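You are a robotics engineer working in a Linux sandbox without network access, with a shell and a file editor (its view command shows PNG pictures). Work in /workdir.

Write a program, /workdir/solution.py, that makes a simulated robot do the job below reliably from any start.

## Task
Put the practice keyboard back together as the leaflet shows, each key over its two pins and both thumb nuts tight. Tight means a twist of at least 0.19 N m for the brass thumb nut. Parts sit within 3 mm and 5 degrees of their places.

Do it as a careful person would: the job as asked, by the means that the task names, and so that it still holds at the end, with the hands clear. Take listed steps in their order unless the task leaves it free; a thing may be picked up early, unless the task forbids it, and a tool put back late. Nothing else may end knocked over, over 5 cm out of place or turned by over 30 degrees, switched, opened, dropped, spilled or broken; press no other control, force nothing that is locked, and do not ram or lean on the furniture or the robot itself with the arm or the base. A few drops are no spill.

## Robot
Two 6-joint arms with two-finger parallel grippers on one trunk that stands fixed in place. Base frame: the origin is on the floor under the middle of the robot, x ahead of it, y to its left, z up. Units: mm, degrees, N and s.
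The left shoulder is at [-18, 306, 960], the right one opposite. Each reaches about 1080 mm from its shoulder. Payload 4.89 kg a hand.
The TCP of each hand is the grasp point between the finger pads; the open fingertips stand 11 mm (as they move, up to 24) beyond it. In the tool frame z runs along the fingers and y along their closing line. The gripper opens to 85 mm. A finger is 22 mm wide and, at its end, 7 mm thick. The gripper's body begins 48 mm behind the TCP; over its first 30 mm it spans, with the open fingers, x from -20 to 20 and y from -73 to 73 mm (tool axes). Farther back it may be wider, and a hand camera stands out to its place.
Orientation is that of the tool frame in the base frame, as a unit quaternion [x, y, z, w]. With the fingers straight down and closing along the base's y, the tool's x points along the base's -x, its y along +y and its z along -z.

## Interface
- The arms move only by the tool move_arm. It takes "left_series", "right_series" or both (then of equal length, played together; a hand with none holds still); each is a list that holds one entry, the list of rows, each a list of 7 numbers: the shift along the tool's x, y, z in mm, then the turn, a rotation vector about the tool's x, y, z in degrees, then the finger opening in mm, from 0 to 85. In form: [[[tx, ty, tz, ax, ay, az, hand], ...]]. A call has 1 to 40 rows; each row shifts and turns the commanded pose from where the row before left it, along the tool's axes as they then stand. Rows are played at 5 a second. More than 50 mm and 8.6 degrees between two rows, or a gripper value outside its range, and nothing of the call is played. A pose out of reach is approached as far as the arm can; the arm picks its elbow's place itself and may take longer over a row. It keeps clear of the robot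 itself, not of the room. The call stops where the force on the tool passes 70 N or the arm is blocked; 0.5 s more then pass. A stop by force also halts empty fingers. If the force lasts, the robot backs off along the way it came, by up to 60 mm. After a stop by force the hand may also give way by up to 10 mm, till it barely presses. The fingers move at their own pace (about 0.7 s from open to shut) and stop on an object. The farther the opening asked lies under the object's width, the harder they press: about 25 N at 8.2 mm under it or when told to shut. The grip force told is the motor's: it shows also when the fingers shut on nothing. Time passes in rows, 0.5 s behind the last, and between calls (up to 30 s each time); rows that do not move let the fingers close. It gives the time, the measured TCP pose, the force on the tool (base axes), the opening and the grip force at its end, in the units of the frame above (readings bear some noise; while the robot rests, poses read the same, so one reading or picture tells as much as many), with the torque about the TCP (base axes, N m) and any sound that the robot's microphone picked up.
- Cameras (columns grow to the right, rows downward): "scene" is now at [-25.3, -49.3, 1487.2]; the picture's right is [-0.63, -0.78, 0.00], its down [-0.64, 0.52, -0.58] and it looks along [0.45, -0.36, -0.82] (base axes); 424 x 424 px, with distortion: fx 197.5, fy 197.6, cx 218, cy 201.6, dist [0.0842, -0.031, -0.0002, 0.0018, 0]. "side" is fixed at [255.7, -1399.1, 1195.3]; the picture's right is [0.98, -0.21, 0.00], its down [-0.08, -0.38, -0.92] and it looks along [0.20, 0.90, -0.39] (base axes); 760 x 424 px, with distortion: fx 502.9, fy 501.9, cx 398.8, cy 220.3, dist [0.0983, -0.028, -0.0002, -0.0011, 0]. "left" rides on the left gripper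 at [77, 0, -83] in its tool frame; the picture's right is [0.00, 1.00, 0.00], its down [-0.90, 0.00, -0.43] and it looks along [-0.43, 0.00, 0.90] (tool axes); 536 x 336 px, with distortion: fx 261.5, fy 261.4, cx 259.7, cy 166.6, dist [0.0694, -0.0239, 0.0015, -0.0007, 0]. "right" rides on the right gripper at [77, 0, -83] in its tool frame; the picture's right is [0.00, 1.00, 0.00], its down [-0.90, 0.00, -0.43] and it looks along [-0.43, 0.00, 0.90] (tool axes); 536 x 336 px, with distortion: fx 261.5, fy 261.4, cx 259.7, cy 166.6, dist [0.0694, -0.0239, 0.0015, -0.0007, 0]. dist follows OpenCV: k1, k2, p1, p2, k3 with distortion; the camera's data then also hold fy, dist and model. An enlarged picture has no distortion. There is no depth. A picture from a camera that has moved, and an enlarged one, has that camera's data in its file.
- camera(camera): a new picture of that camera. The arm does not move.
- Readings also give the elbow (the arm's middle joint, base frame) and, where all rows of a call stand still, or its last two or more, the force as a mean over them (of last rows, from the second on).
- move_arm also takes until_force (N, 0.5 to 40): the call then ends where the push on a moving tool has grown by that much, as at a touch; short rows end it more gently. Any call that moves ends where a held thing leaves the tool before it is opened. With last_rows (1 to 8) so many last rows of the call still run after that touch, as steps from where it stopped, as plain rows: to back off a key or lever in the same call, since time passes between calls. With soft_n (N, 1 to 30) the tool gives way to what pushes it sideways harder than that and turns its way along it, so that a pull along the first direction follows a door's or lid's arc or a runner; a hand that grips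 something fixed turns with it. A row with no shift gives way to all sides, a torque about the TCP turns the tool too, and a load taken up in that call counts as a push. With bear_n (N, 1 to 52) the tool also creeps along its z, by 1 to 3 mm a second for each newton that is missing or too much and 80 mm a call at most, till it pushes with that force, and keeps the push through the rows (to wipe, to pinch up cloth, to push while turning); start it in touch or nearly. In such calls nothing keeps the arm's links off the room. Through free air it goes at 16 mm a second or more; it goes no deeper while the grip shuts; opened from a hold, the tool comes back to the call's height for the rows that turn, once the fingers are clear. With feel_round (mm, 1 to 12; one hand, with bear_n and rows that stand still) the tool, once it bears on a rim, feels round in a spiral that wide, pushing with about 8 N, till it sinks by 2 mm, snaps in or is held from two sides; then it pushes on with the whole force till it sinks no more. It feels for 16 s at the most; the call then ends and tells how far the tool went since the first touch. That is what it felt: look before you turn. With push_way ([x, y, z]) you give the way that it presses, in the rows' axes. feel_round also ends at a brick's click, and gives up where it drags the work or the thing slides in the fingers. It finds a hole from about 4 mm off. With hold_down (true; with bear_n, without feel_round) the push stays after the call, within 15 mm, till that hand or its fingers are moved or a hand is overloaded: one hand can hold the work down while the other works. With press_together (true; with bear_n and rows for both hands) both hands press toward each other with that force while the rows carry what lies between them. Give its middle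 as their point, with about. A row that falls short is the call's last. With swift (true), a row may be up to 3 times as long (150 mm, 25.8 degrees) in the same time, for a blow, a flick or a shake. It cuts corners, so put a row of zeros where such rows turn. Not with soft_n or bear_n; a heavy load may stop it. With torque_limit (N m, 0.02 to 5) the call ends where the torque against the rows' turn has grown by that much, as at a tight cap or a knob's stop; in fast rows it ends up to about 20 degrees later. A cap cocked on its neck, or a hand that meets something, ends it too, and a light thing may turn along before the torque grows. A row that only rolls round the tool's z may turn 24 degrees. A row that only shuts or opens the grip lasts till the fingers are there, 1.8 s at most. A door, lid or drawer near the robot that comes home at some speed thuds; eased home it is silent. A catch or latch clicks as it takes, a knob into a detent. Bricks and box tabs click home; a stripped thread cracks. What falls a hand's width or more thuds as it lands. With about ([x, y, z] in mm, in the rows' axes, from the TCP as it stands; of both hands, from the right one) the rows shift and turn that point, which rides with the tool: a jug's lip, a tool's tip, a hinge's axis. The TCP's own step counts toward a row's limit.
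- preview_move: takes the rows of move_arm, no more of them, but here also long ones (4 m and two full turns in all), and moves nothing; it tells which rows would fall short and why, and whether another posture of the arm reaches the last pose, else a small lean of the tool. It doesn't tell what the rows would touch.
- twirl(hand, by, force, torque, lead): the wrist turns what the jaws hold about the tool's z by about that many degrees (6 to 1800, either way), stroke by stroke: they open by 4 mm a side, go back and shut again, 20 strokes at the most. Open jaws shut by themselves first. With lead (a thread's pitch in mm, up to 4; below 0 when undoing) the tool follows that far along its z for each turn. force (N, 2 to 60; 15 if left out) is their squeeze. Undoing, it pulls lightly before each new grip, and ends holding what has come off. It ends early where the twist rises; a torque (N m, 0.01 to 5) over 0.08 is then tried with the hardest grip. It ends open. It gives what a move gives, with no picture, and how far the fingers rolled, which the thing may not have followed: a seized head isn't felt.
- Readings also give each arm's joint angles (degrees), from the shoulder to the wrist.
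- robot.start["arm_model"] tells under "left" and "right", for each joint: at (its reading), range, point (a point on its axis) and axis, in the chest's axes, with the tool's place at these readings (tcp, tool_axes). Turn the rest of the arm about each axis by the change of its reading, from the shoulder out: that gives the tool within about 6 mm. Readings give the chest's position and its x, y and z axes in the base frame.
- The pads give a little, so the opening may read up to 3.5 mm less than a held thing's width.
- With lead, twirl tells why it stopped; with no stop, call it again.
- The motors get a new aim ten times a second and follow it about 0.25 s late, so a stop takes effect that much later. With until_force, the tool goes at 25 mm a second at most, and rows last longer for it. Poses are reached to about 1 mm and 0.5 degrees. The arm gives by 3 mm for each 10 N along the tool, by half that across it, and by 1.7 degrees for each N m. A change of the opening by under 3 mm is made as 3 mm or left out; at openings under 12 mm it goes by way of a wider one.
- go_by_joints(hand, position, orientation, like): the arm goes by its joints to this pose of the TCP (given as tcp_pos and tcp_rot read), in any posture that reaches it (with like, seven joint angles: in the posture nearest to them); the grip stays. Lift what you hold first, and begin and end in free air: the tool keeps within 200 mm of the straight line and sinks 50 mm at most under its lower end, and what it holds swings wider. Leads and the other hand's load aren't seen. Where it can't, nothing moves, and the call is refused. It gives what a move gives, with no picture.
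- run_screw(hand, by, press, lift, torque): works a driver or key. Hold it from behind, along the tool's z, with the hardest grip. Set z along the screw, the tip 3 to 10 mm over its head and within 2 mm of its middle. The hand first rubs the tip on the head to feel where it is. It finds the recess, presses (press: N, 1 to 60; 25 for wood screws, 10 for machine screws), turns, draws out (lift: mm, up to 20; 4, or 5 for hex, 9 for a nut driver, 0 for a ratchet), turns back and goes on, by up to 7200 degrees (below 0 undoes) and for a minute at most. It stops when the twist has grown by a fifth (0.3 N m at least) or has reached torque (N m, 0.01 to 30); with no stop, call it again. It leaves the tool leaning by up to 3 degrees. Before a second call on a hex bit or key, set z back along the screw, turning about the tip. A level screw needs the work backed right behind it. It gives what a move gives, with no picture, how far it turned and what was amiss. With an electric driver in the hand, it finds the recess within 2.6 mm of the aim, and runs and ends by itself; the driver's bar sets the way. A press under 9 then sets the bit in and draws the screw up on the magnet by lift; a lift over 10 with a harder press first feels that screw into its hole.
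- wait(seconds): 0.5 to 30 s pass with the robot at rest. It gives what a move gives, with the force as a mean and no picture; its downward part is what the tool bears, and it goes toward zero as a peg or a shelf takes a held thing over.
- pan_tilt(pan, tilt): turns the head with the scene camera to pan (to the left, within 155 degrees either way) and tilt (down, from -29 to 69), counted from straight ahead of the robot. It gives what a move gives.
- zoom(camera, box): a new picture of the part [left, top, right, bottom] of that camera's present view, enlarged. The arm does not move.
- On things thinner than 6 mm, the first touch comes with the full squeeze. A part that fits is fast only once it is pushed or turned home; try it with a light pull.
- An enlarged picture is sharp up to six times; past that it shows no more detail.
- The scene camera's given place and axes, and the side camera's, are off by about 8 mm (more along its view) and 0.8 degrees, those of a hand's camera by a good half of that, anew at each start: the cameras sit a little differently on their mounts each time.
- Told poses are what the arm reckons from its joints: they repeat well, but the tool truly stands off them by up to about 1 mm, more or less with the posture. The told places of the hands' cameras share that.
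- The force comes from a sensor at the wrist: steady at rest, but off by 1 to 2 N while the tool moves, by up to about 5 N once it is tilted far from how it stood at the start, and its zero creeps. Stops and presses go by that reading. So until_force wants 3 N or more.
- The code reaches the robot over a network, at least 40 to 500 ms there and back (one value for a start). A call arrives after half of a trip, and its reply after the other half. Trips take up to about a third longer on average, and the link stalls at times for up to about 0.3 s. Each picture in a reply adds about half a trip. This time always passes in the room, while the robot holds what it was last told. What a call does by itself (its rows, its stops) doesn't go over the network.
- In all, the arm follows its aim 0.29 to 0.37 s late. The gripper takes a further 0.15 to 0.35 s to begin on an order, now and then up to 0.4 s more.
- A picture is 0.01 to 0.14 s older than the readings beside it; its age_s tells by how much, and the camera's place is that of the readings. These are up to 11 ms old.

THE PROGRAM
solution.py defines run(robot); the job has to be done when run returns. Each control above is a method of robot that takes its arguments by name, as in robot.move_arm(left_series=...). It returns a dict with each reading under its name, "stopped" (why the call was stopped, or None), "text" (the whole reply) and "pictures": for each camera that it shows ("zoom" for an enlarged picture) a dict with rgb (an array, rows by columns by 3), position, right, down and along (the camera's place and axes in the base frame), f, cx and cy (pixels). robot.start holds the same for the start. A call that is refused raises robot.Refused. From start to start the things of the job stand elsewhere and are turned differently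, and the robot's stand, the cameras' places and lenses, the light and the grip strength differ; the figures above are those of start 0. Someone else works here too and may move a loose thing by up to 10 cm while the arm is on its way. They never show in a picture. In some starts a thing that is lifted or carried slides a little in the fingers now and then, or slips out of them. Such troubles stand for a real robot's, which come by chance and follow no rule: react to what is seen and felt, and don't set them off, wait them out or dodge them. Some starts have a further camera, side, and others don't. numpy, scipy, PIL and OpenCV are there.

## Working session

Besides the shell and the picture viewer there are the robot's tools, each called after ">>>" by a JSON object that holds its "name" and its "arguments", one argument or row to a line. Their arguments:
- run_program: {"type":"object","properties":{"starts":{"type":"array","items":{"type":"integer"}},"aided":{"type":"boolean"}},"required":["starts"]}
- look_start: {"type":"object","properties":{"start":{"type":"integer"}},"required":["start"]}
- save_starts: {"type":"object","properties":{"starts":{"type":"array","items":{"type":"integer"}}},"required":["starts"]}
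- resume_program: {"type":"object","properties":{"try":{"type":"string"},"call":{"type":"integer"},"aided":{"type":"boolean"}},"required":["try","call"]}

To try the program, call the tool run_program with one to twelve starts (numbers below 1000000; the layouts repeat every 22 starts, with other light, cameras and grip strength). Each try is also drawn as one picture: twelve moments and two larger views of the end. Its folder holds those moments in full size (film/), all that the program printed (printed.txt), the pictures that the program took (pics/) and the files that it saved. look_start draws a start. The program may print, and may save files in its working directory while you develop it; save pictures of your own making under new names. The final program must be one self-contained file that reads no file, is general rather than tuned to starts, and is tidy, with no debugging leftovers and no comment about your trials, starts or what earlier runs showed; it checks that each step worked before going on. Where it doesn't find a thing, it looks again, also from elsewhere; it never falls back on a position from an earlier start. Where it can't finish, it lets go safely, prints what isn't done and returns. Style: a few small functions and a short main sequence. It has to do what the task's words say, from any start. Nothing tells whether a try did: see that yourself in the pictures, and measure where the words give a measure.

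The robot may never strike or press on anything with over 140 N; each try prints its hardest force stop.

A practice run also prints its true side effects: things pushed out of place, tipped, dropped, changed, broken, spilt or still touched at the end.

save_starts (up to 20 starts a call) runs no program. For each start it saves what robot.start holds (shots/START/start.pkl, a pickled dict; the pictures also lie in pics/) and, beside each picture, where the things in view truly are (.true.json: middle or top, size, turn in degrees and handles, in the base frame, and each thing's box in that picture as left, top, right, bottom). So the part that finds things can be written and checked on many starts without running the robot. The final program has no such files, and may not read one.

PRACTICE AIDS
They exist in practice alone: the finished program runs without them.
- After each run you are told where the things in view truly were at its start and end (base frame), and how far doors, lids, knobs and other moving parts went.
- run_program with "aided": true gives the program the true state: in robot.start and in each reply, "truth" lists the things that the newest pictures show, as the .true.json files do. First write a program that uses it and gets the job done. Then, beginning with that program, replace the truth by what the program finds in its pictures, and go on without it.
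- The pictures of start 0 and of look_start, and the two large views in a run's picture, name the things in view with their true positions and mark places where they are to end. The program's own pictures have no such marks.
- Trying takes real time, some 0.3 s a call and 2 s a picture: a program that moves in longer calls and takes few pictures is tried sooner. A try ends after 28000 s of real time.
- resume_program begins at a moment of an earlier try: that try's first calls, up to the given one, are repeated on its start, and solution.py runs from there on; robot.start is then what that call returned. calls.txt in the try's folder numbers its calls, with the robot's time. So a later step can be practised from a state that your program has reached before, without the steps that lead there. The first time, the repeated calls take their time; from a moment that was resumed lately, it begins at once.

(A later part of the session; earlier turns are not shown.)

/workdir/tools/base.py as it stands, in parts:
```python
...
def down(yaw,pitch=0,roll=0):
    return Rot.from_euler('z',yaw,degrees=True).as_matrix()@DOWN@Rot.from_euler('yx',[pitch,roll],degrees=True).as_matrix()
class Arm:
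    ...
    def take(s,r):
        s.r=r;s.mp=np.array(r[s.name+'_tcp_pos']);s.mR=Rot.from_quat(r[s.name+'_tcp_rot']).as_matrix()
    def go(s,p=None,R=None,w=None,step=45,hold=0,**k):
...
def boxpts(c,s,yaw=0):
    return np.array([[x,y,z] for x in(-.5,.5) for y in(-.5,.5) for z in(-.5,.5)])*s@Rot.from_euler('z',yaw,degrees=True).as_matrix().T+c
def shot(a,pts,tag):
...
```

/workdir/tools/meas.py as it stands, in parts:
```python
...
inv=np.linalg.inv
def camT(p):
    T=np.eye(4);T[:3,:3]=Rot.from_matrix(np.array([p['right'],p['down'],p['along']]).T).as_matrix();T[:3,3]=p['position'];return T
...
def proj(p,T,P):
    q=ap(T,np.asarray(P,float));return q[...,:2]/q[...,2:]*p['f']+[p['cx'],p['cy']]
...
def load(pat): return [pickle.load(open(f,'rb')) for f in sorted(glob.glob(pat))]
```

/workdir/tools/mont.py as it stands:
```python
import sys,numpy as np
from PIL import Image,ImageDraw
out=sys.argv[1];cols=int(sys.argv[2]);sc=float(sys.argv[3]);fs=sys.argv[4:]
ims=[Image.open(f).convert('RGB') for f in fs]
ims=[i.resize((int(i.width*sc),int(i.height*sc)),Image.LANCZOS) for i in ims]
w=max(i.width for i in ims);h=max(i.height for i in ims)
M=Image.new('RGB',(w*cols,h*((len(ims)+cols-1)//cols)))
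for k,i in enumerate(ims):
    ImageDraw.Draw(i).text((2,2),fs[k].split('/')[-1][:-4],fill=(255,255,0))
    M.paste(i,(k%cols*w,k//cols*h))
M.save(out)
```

View /workdir/view/m.png

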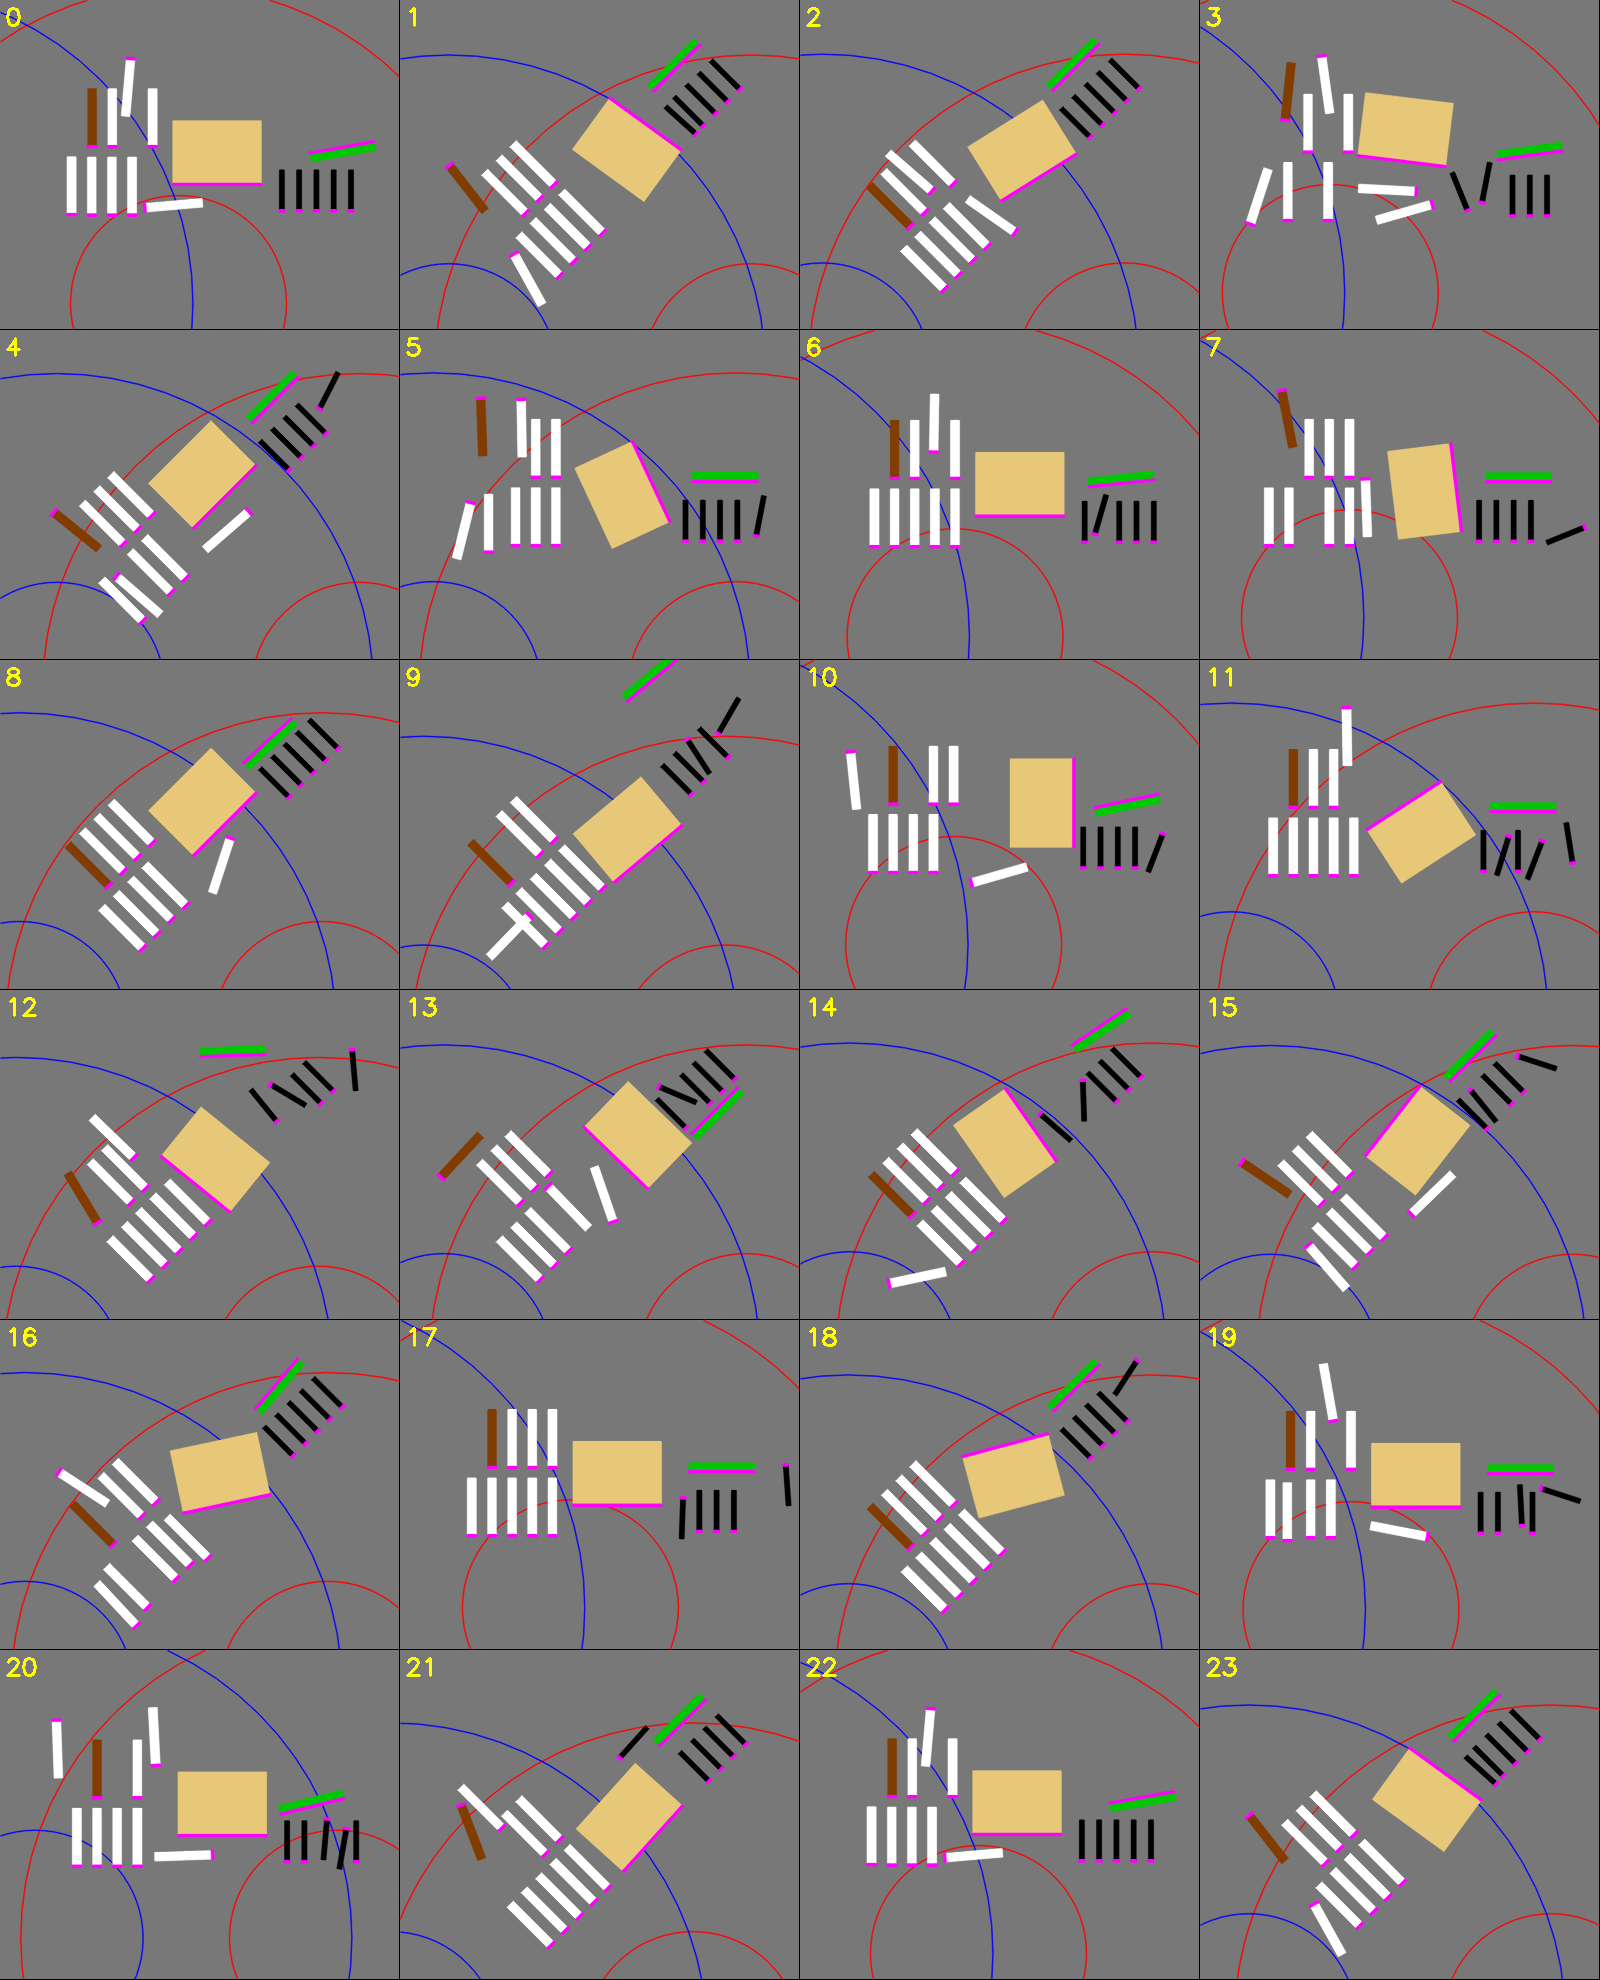

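```bash
cd /workdir; cat tools/base.py > solution.py; cat >> solution.py <<'E'
def side(a,pts,tag):
    k=a.robot.start['pictures']['side']
    q=(np.array(pts)-k['position'])@np.array([k['right'],k['down'],k['along']]).T;uv=q[:,:2]/q[:,2:]*k['f']+[k['cx'],k['cy']]
    lo=np.maximum(uv.min(0)-5,0);hi=np.minimum(uv.max(0)+5,[760,424]);box=[int(v) for v in (*lo,*hi)]
    p=a.robot.zoom(camera='side',box=box)['pictures']['zoom']
    p=dict(p,tag=tag,tp=a.mp,tR=a.mR,box=box,w=a.r['right_width'])
    Image.fromarray(p['rgb']).save(f'{tag}.png');pickle.dump(p,open(f'{tag}.pkl','wb'))
def run(robot):
    a=Arm(robot,'right');l=Arm(robot,'left')
    l.go([400,500,1100])
    P=np.array([400,-850,900.])
    a.go(P+[0,0,100]);a.go(P,down(75))
    for w in(85,40,22,0):
        a.go(w=w,hold=8);side(a,boxpts(P+[0,0,60],[50,50,170]),f'gx{w:02}')
    a.go(R=down(-15),hold=4);side(a,boxpts(P+[0,0,80],[50,50,220]),'gy00')
    a.go([420,-650,950],down(0));
    for w in (85,40,22,12):
        a.go(w=w,hold=8);shot(a,None,f'own{w:02}');print(w,a.r['right_width'])
    for w in (12,22,40,60):
        a.go([610,-560,950],down(0),w=w);a.go([610,-560,795],hold=4)
        a.v=1;r=a.go([610,-560,765],step=1,until_force=3);a.v=0
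        r=robot.wait(seconds=1);print(r['right_tcp_pos'],r['right_mean force']);a.take(r);a.p=a.mp.copy()
        a.go(a.p+[0,0,30],hold=3);print(a.p,a.mp)
    a.go([610,-560,900],w=26);a.go([380,-230.3,900]);a.go([380,-230.3,779+23.5-7],step=20,hold=3)
    a.v=1;r=a.go(w=0,hold=3);print(r['right_gripper_force']);a.go(a.p+[0,0,60],step=10,hold=3);shot(a,None,'held')
    a.go([477,-440,870],step=20,hold=3);shot(a,None,'held2')
    a.go([477,-440,1000]);a.go([400,-850,1000]);a.go([400,-950,1000],down(-15,0,80),hold=3)
    side(a,boxpts(a.mp+[0,-30,0],[170,30,40]),'under')
    a.go([400,-850,1000],down(0));a.go([477,-440,1000]);a.go([380,-230.3,900],hold=3);shot(a,None,'held3');a.go([380,-230.3,797],step=10,hold=3);a.go(w=26,hold=4);a.go([380,-230.3,900])
    print(robot.preview_move(right_series=[[[-700,0,0,0,0,0,26]]]))
E
```

```text
(no output)
```

>>> {"name": "run_program", "arguments": {
  "starts": [0],
  "aided": true
}}

```text
start 0: the program ran to its end; ended at 133 s after 62 calls; force stops 0; side effects: none; picture: runs/007_start0/film.png
truly, at the start (base frame, mm): key frame middle [479.0, -527.0, 798.0], turned -90.0 degrees; red dot key middle [386.0, -235.0, 769.0], turned -90.0 degrees; black key middle [374.0, -707.0, 775.0], turned -90.0 degrees; orange dot key middle [661.0, -280.0, 769.0], turned 85.0 degrees; black key middle [374.0, -755.0, 775.0], turned -90.0 degrees; yellow dot key middle [387.0, -123.0, 769.0], turned -90.0 degrees; green dot key middle [333.0, -406.0, 769.0], turned -175.0 degrees; black key middle [374.0, -803.0, 775.0], turned -90.0 degrees; teal dot key middle [576.0, -236.0, 769.0], turned -90.0 degrees; black key middle [374.0, -851.0, 775.0], turned -90.0 degrees; blue dot key middle [386.0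, -179.0, 769.0], turned -90.0 degrees; black key middle [374.0, -899.0, 775.0], turned -90.0 degrees; purple dot key middle [576.0, -348.0, 769.0], turned -90.0 degrees; wide red dot key middle [386.0, -291.0, 769.0], turned -90.0 degrees; contact strip middle [482.0, -876.0, 764.0], turned 100.0 degrees; cheek block middle [576.0, -180.0, 776.0], turned -90.0 degrees
truly, at the end (base frame, mm): key frame middle [484.0, -541.0, 798.0], turned -96.0 degrees; red dot key middle [387.0, -236.0, 769.0], turned -90.0 degrees; black key middle [374.0, -707.0, 775.0], turned -90.0 degrees; orange dot key middle [661.0, -280.0, 769.0], turned 85.0 degrees; black key middle [374.0, -755.0, 775.0], turned -90.0 degrees; yellow dot key middle [387.0, -123.0, 769.0], turned -90.0 degrees; green dot key middle [333.0, -406.0, 769.0], turned -175.0 degrees; black key middle [374.0, -803.0, 775.0], turned -90.0 degrees; teal dot key middle [576.0, -236.0, 769.0], turned -90.0 degrees; black key middle [374.0, -851.0, 775.0], turned -90.0 degrees; blue dot key middle [386.0, -179.0, 769.0], turned -90.0 degrees; black key middle [374.0, -899.0, 775.0], turned -90.0 degrees; purple dot key middle [576.0, -348.0, 769.0], turned -90.0 degrees; wide red dot key middle [386.0, -291.0, 769.0], turned -90.0 degrees; contact strip middle [482.0, -876.0, 764.0], turned 100.0 degrees; cheek block middle [576.0, -180.0, 776.0], turned -90.0 degrees
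'right hand would fall short': 'row 1 (row 1: joint 3 at its end (1 is at the shoulder); short by 132.0 mm and 0.0 degrees; no clear posture reaches the last pose from here)', 'truth': [{'name': 'key frame', 'centre': [484.0, -541.0, 798.0], 'size': [244.0, 176.0, 79.0], 'yaw': -96.0, 'tilt': 0, 'foot_top_z': [759.0, 838.0]}, {'name': 'red dot key', 'centre': [387.0, -236.0, 769.0], 'size': [22.0, 160.0, 20.0], 'yaw': -90.0, 'tilt': 0, 'foot_top_z': [759.0, 779.0]}, {'name': 'black key', 'centre': [374.0, -707.0, 775.0], 'size': [12.0, 113.0, 32.0], 'yaw': -90.0, 'tilt': 0, 'foot_top_z': [759.0, 791.0]}, {'name': 'orange dot key', 'centre': [661.0, -280.0, 769.0], 'size': [22.0, 160.0, 20.0], 'yaw': 85.0, 'tilt': 0, 'foot_top_z': [759.0, 779.0]}, {'name': 'black key', 'centre': [374.0, -755.0, 775.0], 'size': [12.0, 113.0, 32.0], 'yaw': -90.0, 'tilt': 0, 'foot_top_z': [759.0, 791.0]}, {'name': 'yellow dot key', 'centre': [387.0, -123.0, 769.0], 'size': [23.0, 160.0, 20.0], 'yaw': -90.0, 'tilt': 0, 'foot_top_z': [759.0, 779.0]}, {'name': 'green dot key', 'centre': [333.0, -406.0, 769.0], 'size': [22.0, 160.0, 20.0], 'yaw': -175.0, 'tilt': 0, 'foot_top_z': [759.0, 779.0]}, {'name': 'black key', 'centre': [374.0, -803.0, 775.0], 'size': [12.0, 113.0, 32.0], 'yaw': -90.0, 'tilt': 0, 'foot_top_z': [759.0, 791.0]}, {'name': 'teal dot key', 'centre': [576.0, -236.0, 769.0], 'size': [22.0, 160.0, 20.0], 'yaw': -90.0, 'tilt': 0, 'foot_top_z': [759.0, 779.0]}, {'name': 'black key', 'centre': [374.0, -851.0, 775.0], 'size': [12.0, 113.0, 32.0], 'yaw': -90.0, 'tilt': 0, 'foot_top_z': [759.0, 791.0]}, {'name': 'blue dot key', 'centre': [386.0, -179.0, 769.0], 'size': [22.0, 160.0, 20.0], 'yaw': -90.0, 'tilt': 0, 'foot_top_z': [759.0, 779.0]}, {'name': 'black key', 'centre': [374.0, -899.0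, 775.0], 'size': [12.0, 113.0, 32.0], 'yaw': -90.0, 'tilt': 0, 'foot_top_z': [759.0, 791.0]}, {'name': 'purple dot key', 'centre': [576.0, -348.0, 769.0], 'size': [23.0, 160.0, 20.0], 'yaw': -90.0, 'tilt': 0, 'foot_top_z': [759.0, 779.0]}, {'name': 'wide red dot key', 'centre': [386.0, -291.0, 769.0], 'size': [23.0, 160.0, 20.0], 'yaw': -90.0, 'tilt': 0, 'foot_top_z': [759.0, 779.0]}, {'name': 'contact strip', 'centre': [482.0, -876.0, 764.0], 'size': [180.0, 24.0, 11.0], 'yaw': 100.0, 'tilt': 0, 'foot_top_z': [759.0, 770.0]}, {'name': 'cheek block', 'centre': [576.0, -180.0, 776.0], 'size': [22.0, 160.0, 34.0], 'yaw': -90.0, 'tilt': 0, 'foot_top_z': [759.0, 793.0]}], 'pictures': {}}
```

```bash
cd /workdir; d=runs/007_start0; cut -c1-200 $d/printed.txt; cat > tools/m_grip.py <<'E'
import sys;sys.path.insert(0,'tools')
from meas import *
out=[]
for n in('gx85','gx40','gx00','gy00'):
    p=load(f'runs/007_start0/{n}.pkl')[0];Tt=np.eye(4);Tt[:3,:3]=p['tR'];Tt[:3,3]=p['tp'];T=inv(camT(p))@Tt
    u0=-80 if n[1]=='x' else -50
    U,Z=np.meshgrid(np.arange(u0,u0+160,1/3),np.arange(-170,35,1/3))
    P=np.stack([U*0-11,U,Z] if n[1]=='x' else [U,U*0,Z],-1);uv=proj(p,T,P).astype(np.float32)
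    im=cv2.remap(p['rgb'],uv[...,0],uv[...,1],cv2.INTER_CUBIC);im=(255*(im/255)**.5).astype(np.uint8);print(inv(T)[:3,3])
    for z in range(-170,35,10): cv2.line(im,(0,(z+170)*3),(8,(z+170)*3),(0,255,0));cv2.putText(im,str(z),(8,(z+170)*3+4),0,.35,(0,255,0))
    for u in range(u0,u0+160,10):
        cv2.putText(im,str(u),((u-u0)*3-8,12),0,.3,(0,255,0))
        for z in range(-170,35,10): cv2.circle(im,((u-u0)*3,(z+170)*3),1,(0,255,0) if u and z else (255,0,0),-1)
    out.append(im)
Image.fromarray(np.hstack(out)).save('view/m.png')
E
python3 tools/m_grip.py; python3 tools/mont.py view/m2.png 3 1 $d/own{85,40,12}.png $d/held.png $d/held2.png $d/held3.png; python3 tools/mont.py view/m3.png 1 1 $d/under.png
```

```text
85 85.1
40 39.5
22 21.7
12 11.6
go [ 610. -560.  765.] -> [ 609.1 -559.6  783.4] [-0.11 -0.11 -0.11] stopped in row 14 (right hand): the force on the tool changed by as much as was asked; the commanded pose now lies on the row's lin
[609.1, -559.7, 783.4] [-0.17, -0.05, 0.01]
[ 609.1 -559.7  813.4] [ 609.4 -560.   813.4]
go [ 610. -560.  765.] -> [ 610.4 -560.5  783.1] [-0.11 -0.11 -0.11] stopped in row 14 (right hand): the force on the tool changed by as much as was asked; the commanded pose now lies on the row's lin
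[610.4, -560.5, 783.1] [0.1, -0.04, -0.13]
[ 610.4 -560.5  813.1] [ 610.2 -560.4  813.2]
go [ 610. -560.  765.] -> [ 609.9 -560.1  781.6] [-0.11 -0.11 -0.11] stopped in row 16 (right hand): the force on the tool changed by as much as was asked; the commanded pose now lies on the row's lin
[609.9, -560.2, 781.6] [-0.07, 0.11, 0.1]
[ 609.9 -560.2  811.6] [ 609.8 -560.2  811.8]
go [ 610. -560.  765.] -> [ 609.7 -559.7  777.9] [-0.11 -0.11 -0.11] stopped in row 20 (right hand): the force on the tool changed by as much as was asked; the commanded pose now lies on the row's lin
[609.7, -559.8, 777.9] [-0.2, -0.16, 0.15]
[ 609.7 -559.8  807.9] [ 609.4 -559.5  807.9]
go [ 380.  -230.3  795.5] -> [ 379.3 -230.5  795.6] [ 0.    0.   -0.11] None [0.5, -0.1, 0.3] 13.1 100.0
25.0
go [ 380.  -230.3  855.5] -> [ 379.5 -230.4  855.6] [ 0.    0.   -0.11] None [0.2, -0.3, -0.5] 13.1 102.6
go [ 477. -440.  870.] -> [ 476.  -440.5  869.7] [0.23 0.23 0.34] None [-3.1, -0.2, -1.3] 13.1 107.0
go [ 477. -440. 1000.] -> [ 477.  -440.4  999.6] [ 0.11 -0.11  0.34] None [-0.3, -0.1, -1.1] 13.1 108.9
go [ 400. -850. 1000.] -> [ 399.5 -850.8 1000.6] [ 0.11  0.11 -0.23] None [0.0, 0.2, -0.5] 13.1 111.8
go [ 400. -950. 1000.] -> [ 400.4 -950.1 1000.2] [ 0.01  0.02 -0.  ] None [0.3, 2.6, -1.7] 13.1 115.5
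go [ 400. -850. 1000.] -> [ 399.5 -849.9  999.8] [-0.11  0.    0.  ] None [-0.3, -1.0, -0.6] 13.1 119.1
go [ 477. -440. 1000.] -> [ 476.5 -440.2 1000.3] [-0.11  0.    0.  ] None [-0.1, -0.5, -0.4] 13.1 122.1
go [ 380.  -230.3  900. ] -> [ 379.1 -230.9  899.4] [0. 0. 0.] None [0.1, -0.1, -0.5] 13.1 124.8
go [ 380.  -230.3  797. ] -> [ 379.6 -231.1  796. ] [0.   0.11 0.  ] None [-0.1, -0.4, -0.2] 13.1 128.9
go [ 380.  -230.3  797. ] -> [ 379.6 -231.1  796.1] [0.   0.11 0.  ] None [-0.1, -0.3, 0.1] 26.0 131.2
go [ 380.  -230.3  900. ] -> [ 378.8 -230.4  898.9] [0. 0. 0.] None [0.2, -0.4, -0.5] 26.0 132.7
{'stopped': None, 'text': 'right hand would fall short: row 1 (row 1: joint 3 at its end (1 is at the shoulder); short by 132.0 mm and 0.0 degrees; no clear posture reaches the last pose from here)', 
[ 567.55   -4.98 -296.09]
[ 567.55   -4.98 -296.19]
[ 567.55   -4.98 -296.09]
[  -2.83 -567.9  -294.66]
```

View /workdir/view/m.png

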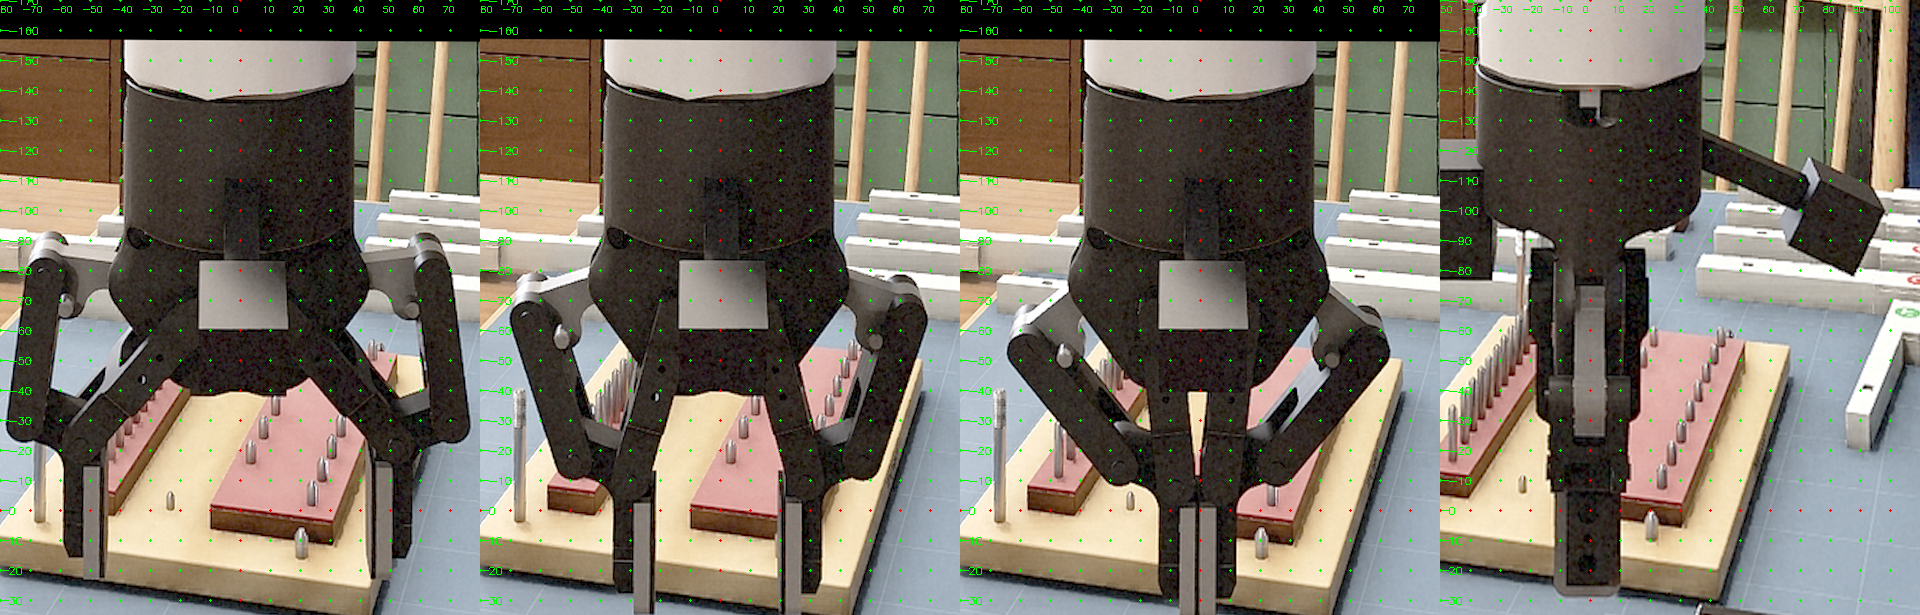

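View /workdir/view/m2.png

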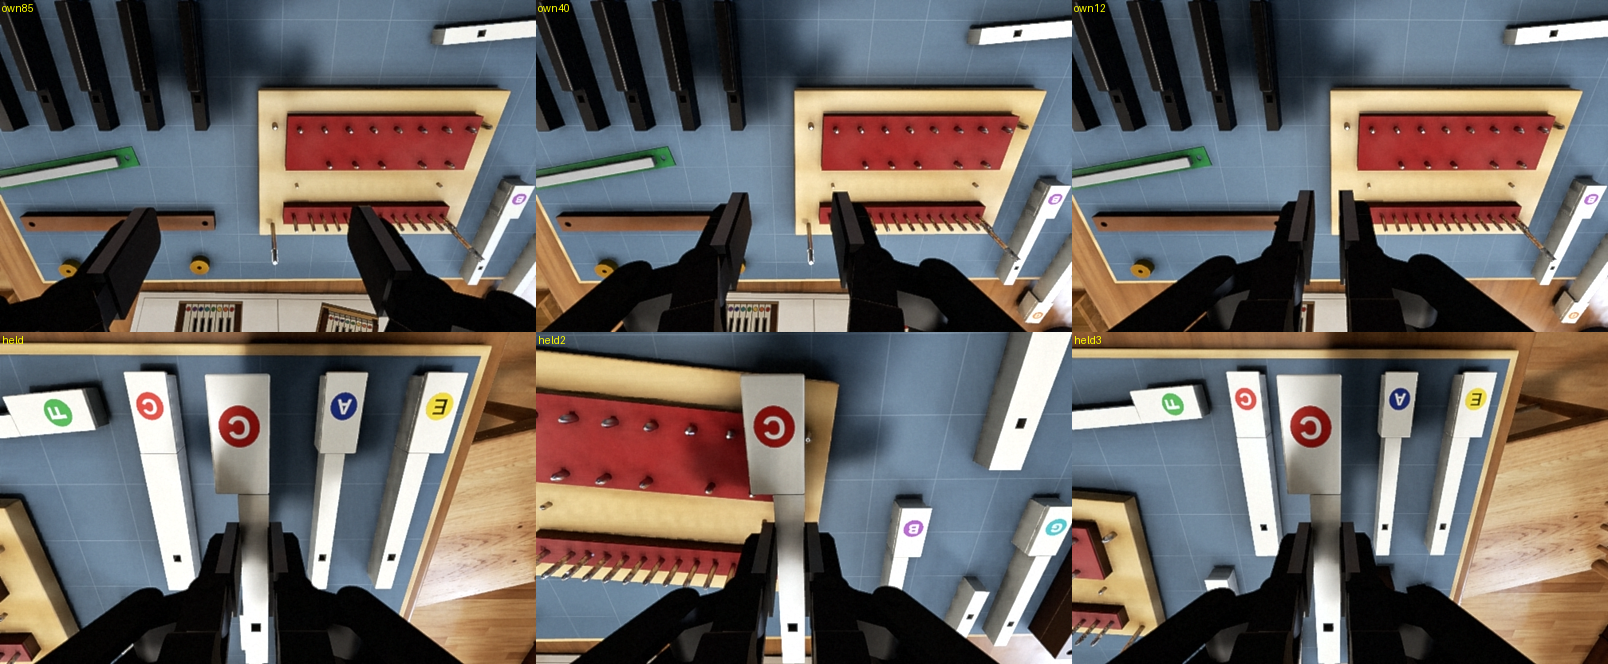

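View /workdir/view/m3.png

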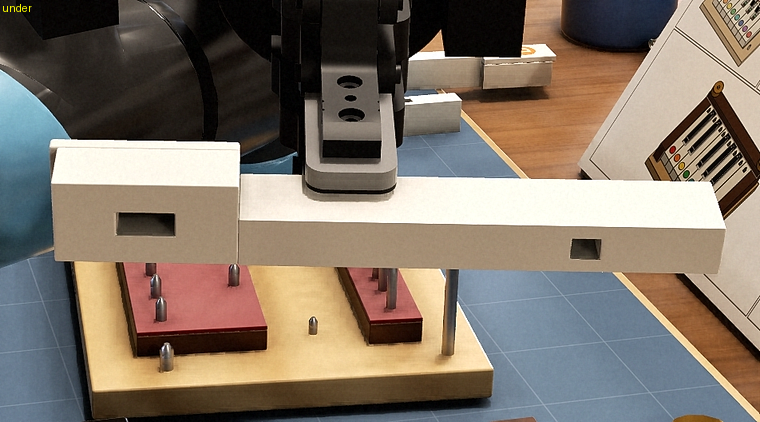

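```bash
cd /workdir; grep -o "stopped in row 14.*" runs/007_start0/printed.txt | head -1; mkdir -p src; cat > src/a_core.py <<'E'
"""Puts the practice keyboard back together in the order of its leaflet.

Lengths are in mm and angles in degrees. A pose is a 4 x 4 matrix in the base frame.
Things are found by fitting the edges of their shapes to the hand cameras' pictures.
"""
import itertools

import cv2
import numpy as np
from scipy import ndimage
from scipy.optimize import least_squares
from scipy.spatial.transform import Rotation

inv = np.linalg.inv
norm = np.linalg.norm


class Trouble(Exception):
    """A step did not work out."""


# ---------------------------------------------------------------- poses

def shift(x=0.0, y=0.0, z=0.0):
    pose = np.eye(4)
    pose[:3, 3] = x, y, z
    return pose


def turn(x=0.0, y=0.0, z=0.0):
    pose = np.eye(4)
    pose[:3, :3] = cv2.Rodrigues(np.radians([x, y, z]).astype(float))[0]
    return pose


def from_six(six):
    return shift(*six[:3]) @ turn(*six[3:6])


def to_six(pose):
    return np.r_[pose[:3, 3], Rotation.from_matrix(pose[:3, :3]).as_rotvec(degrees=True)]


def apply(pose, points):
    return np.asarray(points, float) @ pose[:3, :3].T + pose[:3, 3]


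def unit(vectors):
    return vectors / np.maximum(norm(vectors, axis=-1, keepdims=True), 1e-9)


def heading(vector):
    return np.degrees(np.arctan2(vector[1], vector[0]))


def angle(a, b):
    return np.degrees(np.arccos(np.clip(unit(np.asarray(a, float)) @ unit(np.asarray(b, float)), -1, 1)))


def at_height(pose, z):
    return shift(z=z - pose[2, 3]) @ pose


def corners(boxes):
    """The corners of boxes given as (x0, x1, y0, y1, z0, z1)."""
    return np.array([c for b in boxes for c in itertools.product(b[0:2], b[2:4], b[4:6])], float)


def distance(points, boxes):
    """Each point's distance from the nearest box; below zero inside it."""
    boxes = np.asarray(boxes, float)
    out = np.maximum(boxes[:, 0::2] - points[:, None], points[:, None] - boxes[:, 1::2])
    return (norm(np.maximum(out, 0), axis=2) + np.minimum(out.max(2), 0)).min(1)


def blocked(points, eye, boxes, grow):
    """Which points the boxes, grown all round, hide from the eye."""
    boxes = np.asarray(boxes, float)
    ray = (eye - points + 1e-9)[:, None]
    a = (boxes[:, 0::2] - grow - points[:, None]) / ray
    b = (boxes[:, 1::2] + grow - points[:, None]) / ray
    return (np.minimum(a, b).max(2).clip(0, None) < np.maximum(a, b).min(2).clip(None, 1)).any(1)


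E
cat > src/c_arm.py <<'E'
# ---------------------------------------------------------------- arms and cameras

UP = np.array([0.0, 0.0, 1.0])
DOWN = turn(y=180)
CAMERA = shift(77, 0, -83) @ turn(y=-25.4) @ turn(z=90)
WIDE_OPEN = 85.0


def tip_reach(opening):
    """How far the fingertips stand beyond the TCP."""
    return np.sqrt(58.0 ** 2 - (opening / 2 - 5) ** 2) - 33.7


def hand_boxes(opening):
    """Pads, finger backs, linkage, body and camera, in the tool's axes."""
    y, z = opening / 2, tip_reach(opening)
    side = [(-11, 11, y, y + 7, z - 38, z), (-8, 8, y + 7, y + 13.5, z - 38, z - 6.5),
            (-18, 18, max(y - 8, 0), y + 33, z - 56, z - 39), (-19, 19, 0, 65 + y / 4, -90, z - 56)]
    other = [(x0, x1, -y1, -y0, z0, z1) for x0, x1, y0, y1, z0, z1 in side]
    return side + other + [(-40, 40, -40, 40, -200, -90), (40, 100, -16, 16, -125, -80)]


class View:
    """An enlarged picture, with the camera that took it."""

    def __init__(self, picture, arm=None):
        self.rgb = picture['rgb'].astype(np.float32)
        self.f, self.centre = picture['f'], np.array([picture['cx'], picture['cy']])
        self.size = np.array(self.rgb.shape[1::-1])
        self.told = shift(*picture['position'])
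        axes = np.column_stack([picture[k] for k in ('right', 'down', 'along')])
        self.told[:3, :3] = Rotation.from_matrix(axes).as_matrix()
        self.mount = arm.mount if arm else np.eye(4)
        self.tool = self.told @ inv(CAMERA) if arm else None
        self.fingers = hand_boxes(arm.width)[:8] if arm else None

    @property
    def pose(self):
        return self.told @ self.mount

    def project(self, points):
        pose = self.pose
        local = (points - pose[:3, 3]) @ pose[:3, :3]
        return local[..., :2] / np.maximum(local[..., 2:], 1.0) * self.f + self.centre

    def shows(self, points):
        """Which points lie in the picture and not behind the fingers."""
        pixels = self.project(points)
        inside = ((pixels > 2) & (pixels < self.size - 3)).all(1)
        if self.fingers and inside.any():
            back = inv(self.tool)
            inside[inside] = ~blocked(apply(back, points[inside]), apply(back, self.pose[:3, 3]), self.fingers, 1.5)
        return inside

    def colours(self, pixels):
        flat = pixels.reshape(len(pixels), -1, 2).astype(np.float32)
        found = cv2.remap(self.rgb, flat, None, cv2.INTER_LINEAR, borderMode=cv2.BORDER_REPLICATE)
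        return found.reshape(*pixels.shape[:-1], 3)


class Arm:
    """One arm with its gripper and camera. `aim` is the commanded pose, `pose` the measured one."""

    def __init__(self, robot, name):
        self.robot, self.name = robot, name
        self.side = 1.0 if name == 'left' else -1.0
        self.base = np.add(robot.start['arm_model'][name]['point'][0], robot.start['chest position'])
        self.lens = robot.start['pictures'][name]
        self.mount = np.eye(4)
        self.read(robot.start)
        self.aim, self.opening = self.pose.copy(), min(self.width, WIDE_OPEN)

    def read(self, reply):
        self.pose = shift(*reply[self.name + '_tcp_pos'])
        self.pose[:3, :3] = Rotation.from_quat(reply[self.name + '_tcp_rot']).as_matrix()
        self.width = reply[self.name + '_width']
        self.force = np.array(reply.get(self.name + '_mean force', reply[self.name + '_force']))
        self.reply = reply

    def posture(self, pose):
        """The span from shoulder to wrist, the wrist's two last angles, and the wrist's two joints."""
        mirror = np.array([1.0, -self.side, 1.0])
        y, z = pose[:3, 1] * mirror * -self.side, pose[:3, 2] * mirror
        wrist = (pose[:3, 3] - self.base) * mirror - 242 * z
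        pan = np.arctan2(wrist[1], wrist[0]) - np.arcsin(min(1.0, 134 / norm(wrist[:2])))
        across = np.array([-np.sin(pan), np.cos(pan), 0.0])
        link = unit(np.cross(z, across))
        inner = wrist - 100 * link
        span = norm(inner) * np.sign(np.cross(inner, across)[2] - 60)
        roll = np.degrees(np.arctan2(link @ y, across @ y / max(norm(np.cross(z, across)), 1e-6)))
        return span, angle(z, -across), roll, np.array([wrist, inner]) * mirror + self.base

    def reaches(self, pose):
        span, bend, roll, _ = self.posture(pose)
        return 135 < span < 808 and 25 < bend < 155 and abs(roll) < 171

    def route(self, goal):
        """Poses from here to the goal, round the shoulder and within the wrist's roll."""
        start, poses = self.aim, []
        swing = np.cross(start[:3, 2], goal[:3, 2])
        swing = unit(swing) * angle(start[:3, 2], goal[:3, 2])
        rolls = self.posture(start)[2], self.posture(goal)[2]
        ends = start[:3, 3] - self.base, goal[:3, 3] - self.base
        nearest = min(norm(ends[0][:2]), norm(ends[1][:2]), 380)
        for t in np.linspace(0, 1, 13)[1:-1]:
            place = (1 - t) * ends[0] + t * ends[1]
            place[:2] *= max(1.0, nearest / norm(place[:2]))
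            pose = turn(*swing * t) @ start
            pose[:3, 3] = place + self.base
            missing = (1 - t) * rolls[0] + t * rolls[1] - self.posture(pose)[2]
            poses.append(pose @ turn(z=-self.side * missing))
        return poses + [goal]

    def move(self, poses, opening=None, step=40.0, rest=0, **options):
        """Goes through the poses in even rows. Tells why it was stopped, if it was."""
        self.opening = self.opening if opening is None else float(np.clip(opening, 0, WIDE_OPEN))
        poses = [self.aim] + list(poses)
        legs = [to_six(inv(a) @ b) for a, b in zip(poses, poses[1:])]
        marks = np.cumsum([0] + [max(norm(leg[:3]) / step, norm(leg[3:]) / 8, 1e-6) for leg in legs])
        stops = []
        for at in np.interp(np.linspace(0, marks[-1], int(np.ceil(marks[-1])) + 1), marks, range(len(marks))):
            k = min(int(at), len(legs) - 1)
            stops.append(poses[k] @ from_six(legs[k] * (at - k)))
        stops += stops[-1:] * rest
        rows = [[*to_six(inv(a) @ b).round(4).tolist(), self.opening] for a, b in zip(stops, stops[1:])]
        for first in range(0, len(rows), 40):
            self.read(self.robot.move_arm(**{self.name + '_series': [rows[first:first + 40]]}, **options))
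            self.aim = stops[min(first + 40, len(rows))]
            if self.reply['stopped']:
                self.aim = self.pose.copy()
                break
        return self.reply['stopped']

    def go(self, *poses, **options):
        """A move through free air."""
        stopped = self.move(poses, **options)
        if stopped:
            raise Trouble(f'the {self.name} arm was {stopped}')

    def look(self, points=None):
        """A picture of the whole view, or enlarged round the given points."""
        size = np.array(self.lens['rgb'].shape[1::-1])
        low, high = np.zeros(2), size
        if points is not None:
            local = apply(inv(self.pose @ CAMERA @ self.mount), points)
            pixels = local[:, :2] / np.maximum(local[:, 2:], 1.0) * self.lens['f'] + [self.lens['cx'], self.lens['cy']]
            low = np.clip(pixels.min(0) - 12, 0, size - 40)
            high = np.clip(pixels.max(0) + 12, low + 40, size)
        reply = self.robot.zoom(camera=self.name, box=[int(v) for v in (*low, *high)])
        view = View(reply['pictures']['zoom'], self)
        self.pose = view.tool
        return view


E
cat > tools/t1.py <<'E'
import pickle,glob
exec(open('src/a_core.py').read());exec(open('src/c_arm.py').read())
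np.set_printoptions(precision=2,suppress=True,linewidth=170)
class R: pass
D=[]
for i in range(40):
    r=R();r.start=s=pickle.load(open(f'shots/{i}/start.pkl','rb'))
    for n in('left','right'):
        a=Arm(r,n)
        if i<2: print(a.posture(a.pose)[:3],s[n+'_joint angles'],a.posture(a.pose@turn(z=10))[2])
        D.append(to_six(inv(a.pose)@View(s['pictures'][n],a).tool))
print(np.mean(D,0),np.std(D,0))
D=[]
for f in sorted(glob.glob('runs/006_start0/frame*.pkl'))+sorted(glob.glob('runs/007_start0/[oh]*.pkl')):
    p=pickle.load(open(f,'rb'));T=shift(*p['tp']);T[:3,:3]=p['tR'];print(f[-12:],to_six(inv(T)@View(p,a).tool),np.array(a.posture(T)[:3]))
print(p['f'],p['cx'],p['cy'],p['rgb'].shape)
E
python3 tools/t1.py
```

```text
stopped in row 14 (right hand): the force on the tool changed by as much as was asked; the commanded pose now lies on the row's line, as far along as the tool got [-0.3, 0.1, 0.3] 11.6 52.4
(np.float64(647.8704691161475), np.float64(90.0), np.float64(34.69255862983795)) [34.7, 14.1, 0.0, 78.3, 92.3, 90.0, 34.7] 24.692558629837947
(np.float64(568.3603340587985), np.float64(90.0), np.float64(-88.50727536460148)) [-88.6, 2.7, 0.0, 95.1, 97.8, 90.0, -88.6] -78.50727536460148
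(np.float64(545.6416958452194), np.float64(90.0), np.float64(-7.0406948800704505)) [-7.0, 3.9, 0.0, 99.4, 103.3, 90.0, -7.0] -17.04069488007045
(np.float64(623.2504050480405), np.float64(90.0), np.float64(15.975632625894175)) [15.9, 20.4, 0.0, 83.7, 104.1, 90.0, 15.9] 25.975632625894175
[-1.21 -0.07  0.48  0.02 -0.08 -0.  ] [0.57 0.34 0.23 0.06 0.07 0.06]
/frame00.pkl [-0.56 -0.06  0.44  0.03 -0.04  0.08] [406.46  90.   -32.53]
/frame01.pkl [-0.34  0.35  0.82 -0.02 -0.09  0.12] [569.72  80.65 -21.26]
/frame02.pkl [-0.8  -0.07  0.67  0.01  0.01  0.12] [250.05 109.94 -50.85]
/frame03.pkl [-0.77  0.26  0.34 -0.13 -0.02  0.14] [427.11  90.1  -94.33]
/frame04.pkl [-0.69  0.4   0.44 -0.12 -0.11  0.04] [ 415.08   70.7  -104.76]
/frame05.pkl [-0.83 -0.16  0.23 -0.   -0.02  0.19] [ 497.41  105.23 -144.09]
/frame06.pkl [-0.21 -0.29  0.42  0.07 -0.09  0.1 ] [483.87  91.84  10.92]
/frame07.pkl [-0.78  0.    0.33  0.   -0.06  0.02] [427.51  90.08  58.95]
/frame08.pkl [-0.68 -0.1   0.38  0.14 -0.14  0.09] [397.66  64.99  83.57]
/frame09.pkl [-0.93 -0.02  0.39  0.09 -0.2   0.11] [399.56  99.9   98.51]
/frame10.pkl [-0.79 -0.27  0.25 -0.03 -0.12  0.07] [326.25 100.23 138.35]
rt0/held.pkl [-0.5   0.21  0.4  -0.04  0.    0.15] [312.58  90.     9.44]
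t0/held2.pkl [-0.62 -0.03  0.66 -0.04 -0.04  0.15] [358.18  89.7  -21.04]
t0/held3.pkl [-0.75  0.09  0.44 -0.03  0.03  0.05] [333.69  90.     9.49]
t0/own12.pkl [-0.55  0.17  0.56  0.02  0.01  0.09] [405.79  90.16 -51.12]
t0/own22.pkl [-0.55  0.17  0.56  0.02  0.01  0.09] [405.79  90.16 -51.12]
t0/own40.pkl [-0.55  0.17  0.56  0.02  0.01  0.09] [405.79  90.16 -51.12]
t0/own85.pkl [-0.65  0.17  0.56  0.02  0.01  0.09] [405.79  90.16 -51.12]
264.3 264.7 164.8 (332, 536, 3)
```

```bash
cd /workdir; sed -i 's/^CAMERA = .*/CAMERA = shift(76.35, 0, -82.55) @ turn(y=-25.45) @ turn(z=90)/' src/c_arm.py; cat > src/d_mat.py <<'E'
MAT_HEIGHT = 759.0
MAT = (435.0, 183.0)


def blueness(rgb):
    return (rgb[..., 2] - rgb[..., 0]) / (rgb[..., 2] + rgb[..., 0] + 20)


def ground_grid(pose, half_x, half_y, step):
    x, y = np.meshgrid(np.arange(-half_x, half_x + step, step), np.arange(-half_y, half_y + step, step))
    return apply(pose, np.stack([x, y, 0 * x], -1))


def spot_mat(view):
    """The mat is the rectangle that is blue inside and has wood round it. Its y points away from the robot."""
    eye, gaze = view.pose[:3, 3], view.pose[:3, 2]
    middle = eye + gaze * (MAT_HEIGHT - eye[2]) / gaze[2]
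    best = (-np.inf, None)
    for yaw in np.arange(-180, 0, 2.0) + heading(middle):
        grid = ground_grid(shift(*middle) @ turn(z=yaw), 900, 650, 10)
        rgb = view.colours(view.project(grid))
        blue = blueness(rgb)
        vote = ((blue > -0.08) & (blue < 0.3) & (rgb.min(2) > 40)) - 1.0 * (blue < -0.15)
        sums = [cv2.boxFilter(vote, -1, (int(MAT[0] / 5) + rim, int(MAT[1] / 5) + rim), normalize=False)
                for rim in (-10, 0, 10)]
        score = (sums[1] - 0.7 * sums[0]) - (sums[2] - sums[1])
        score[norm(grid - middle, axis=2) > 350] = -np.inf
        if score.max() > best[0]:
            best = (score.max(), shift(*grid.reshape(-1, 3)[score.argmax()]) @ turn(z=yaw))
    return best[1]


E
cat > tools/t2.py <<'E'
import pickle,glob
from PIL import Image
for f in('a_core','c_arm','d_mat'): exec(open(f'src/{f}.py').read())
np.set_printoptions(precision=0,suppress=True,linewidth=170)
ims=[]
for i in range(40):
    s=pickle.load(open(f'shots/{i}/start.pkl','rb'));v=View(s['pictures']['scene']);T=spot_mat(v);print(i,to_six(T)[[0,1,5]],end=' ')
    im=v.colours(v.project(ground_grid(T,560,300,4)))[::-1].astype(np.uint8).copy();cv2.rectangle(im,(31,29),(249,121),(0,255,0));ims.append(im)
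Image.fromarray(np.vstack([np.hstack(ims[r*5:r*5+5]) for r in range(8)])).save('view/m.png')
E
python3 tools/t2.py
```

```text
0 [ 485. -520.  -89.] 1 [688. -10. -45.] 2 [679. -79. -44.] 3 [ 449. -654.  -91.] 4 [662.   6. -46.] 5 [ 640. -120.  -91.] 6 [ 486. -586.  -90.] 7 [ 438. -604.  -89.] 8 [711. -82. -45.] 9 [776. -72. -46.] 10 [ 448. -601.  -88.] 11 [641. -95. -90.] 12 [ 728. -131.  -46.] 13 [709.   1. -46.] 14 [726. -21. -45.] 15 [697.  49. -45.] 16 [695. -77. -45.] 17 [ 446. -557.  -90.] 18 [716.  -2. -46.] 19 [ 424. -587.  -91.] 20 [ 432. -113.  -90.] 21 [ 713. -186.  -46.] 22 [ 491. -523.  -90.] 23 [729. -22. -44.] 24 [712. -70. -46.] 25 [ 441. -650.  -90.] 26 [674.  14. -45.] 27 [647. -93. -89.] 28 [ 487. -604.  -89.] 29 [ 424. -598.  -92.] 30 [686. -91. -47.] 31 [755. -83. -46.] 32 [ 438. -614.  -91.] 33 [ 635. -107.  -91.] 34 [ 737. -108.  -45.] 35 [689. -25. -46.] 36 [699.  14. -44.] 37 [698.  97. -43.] 38 [ 717. -105.  -44.] 39 [ 468. -546.  -90.] 
```

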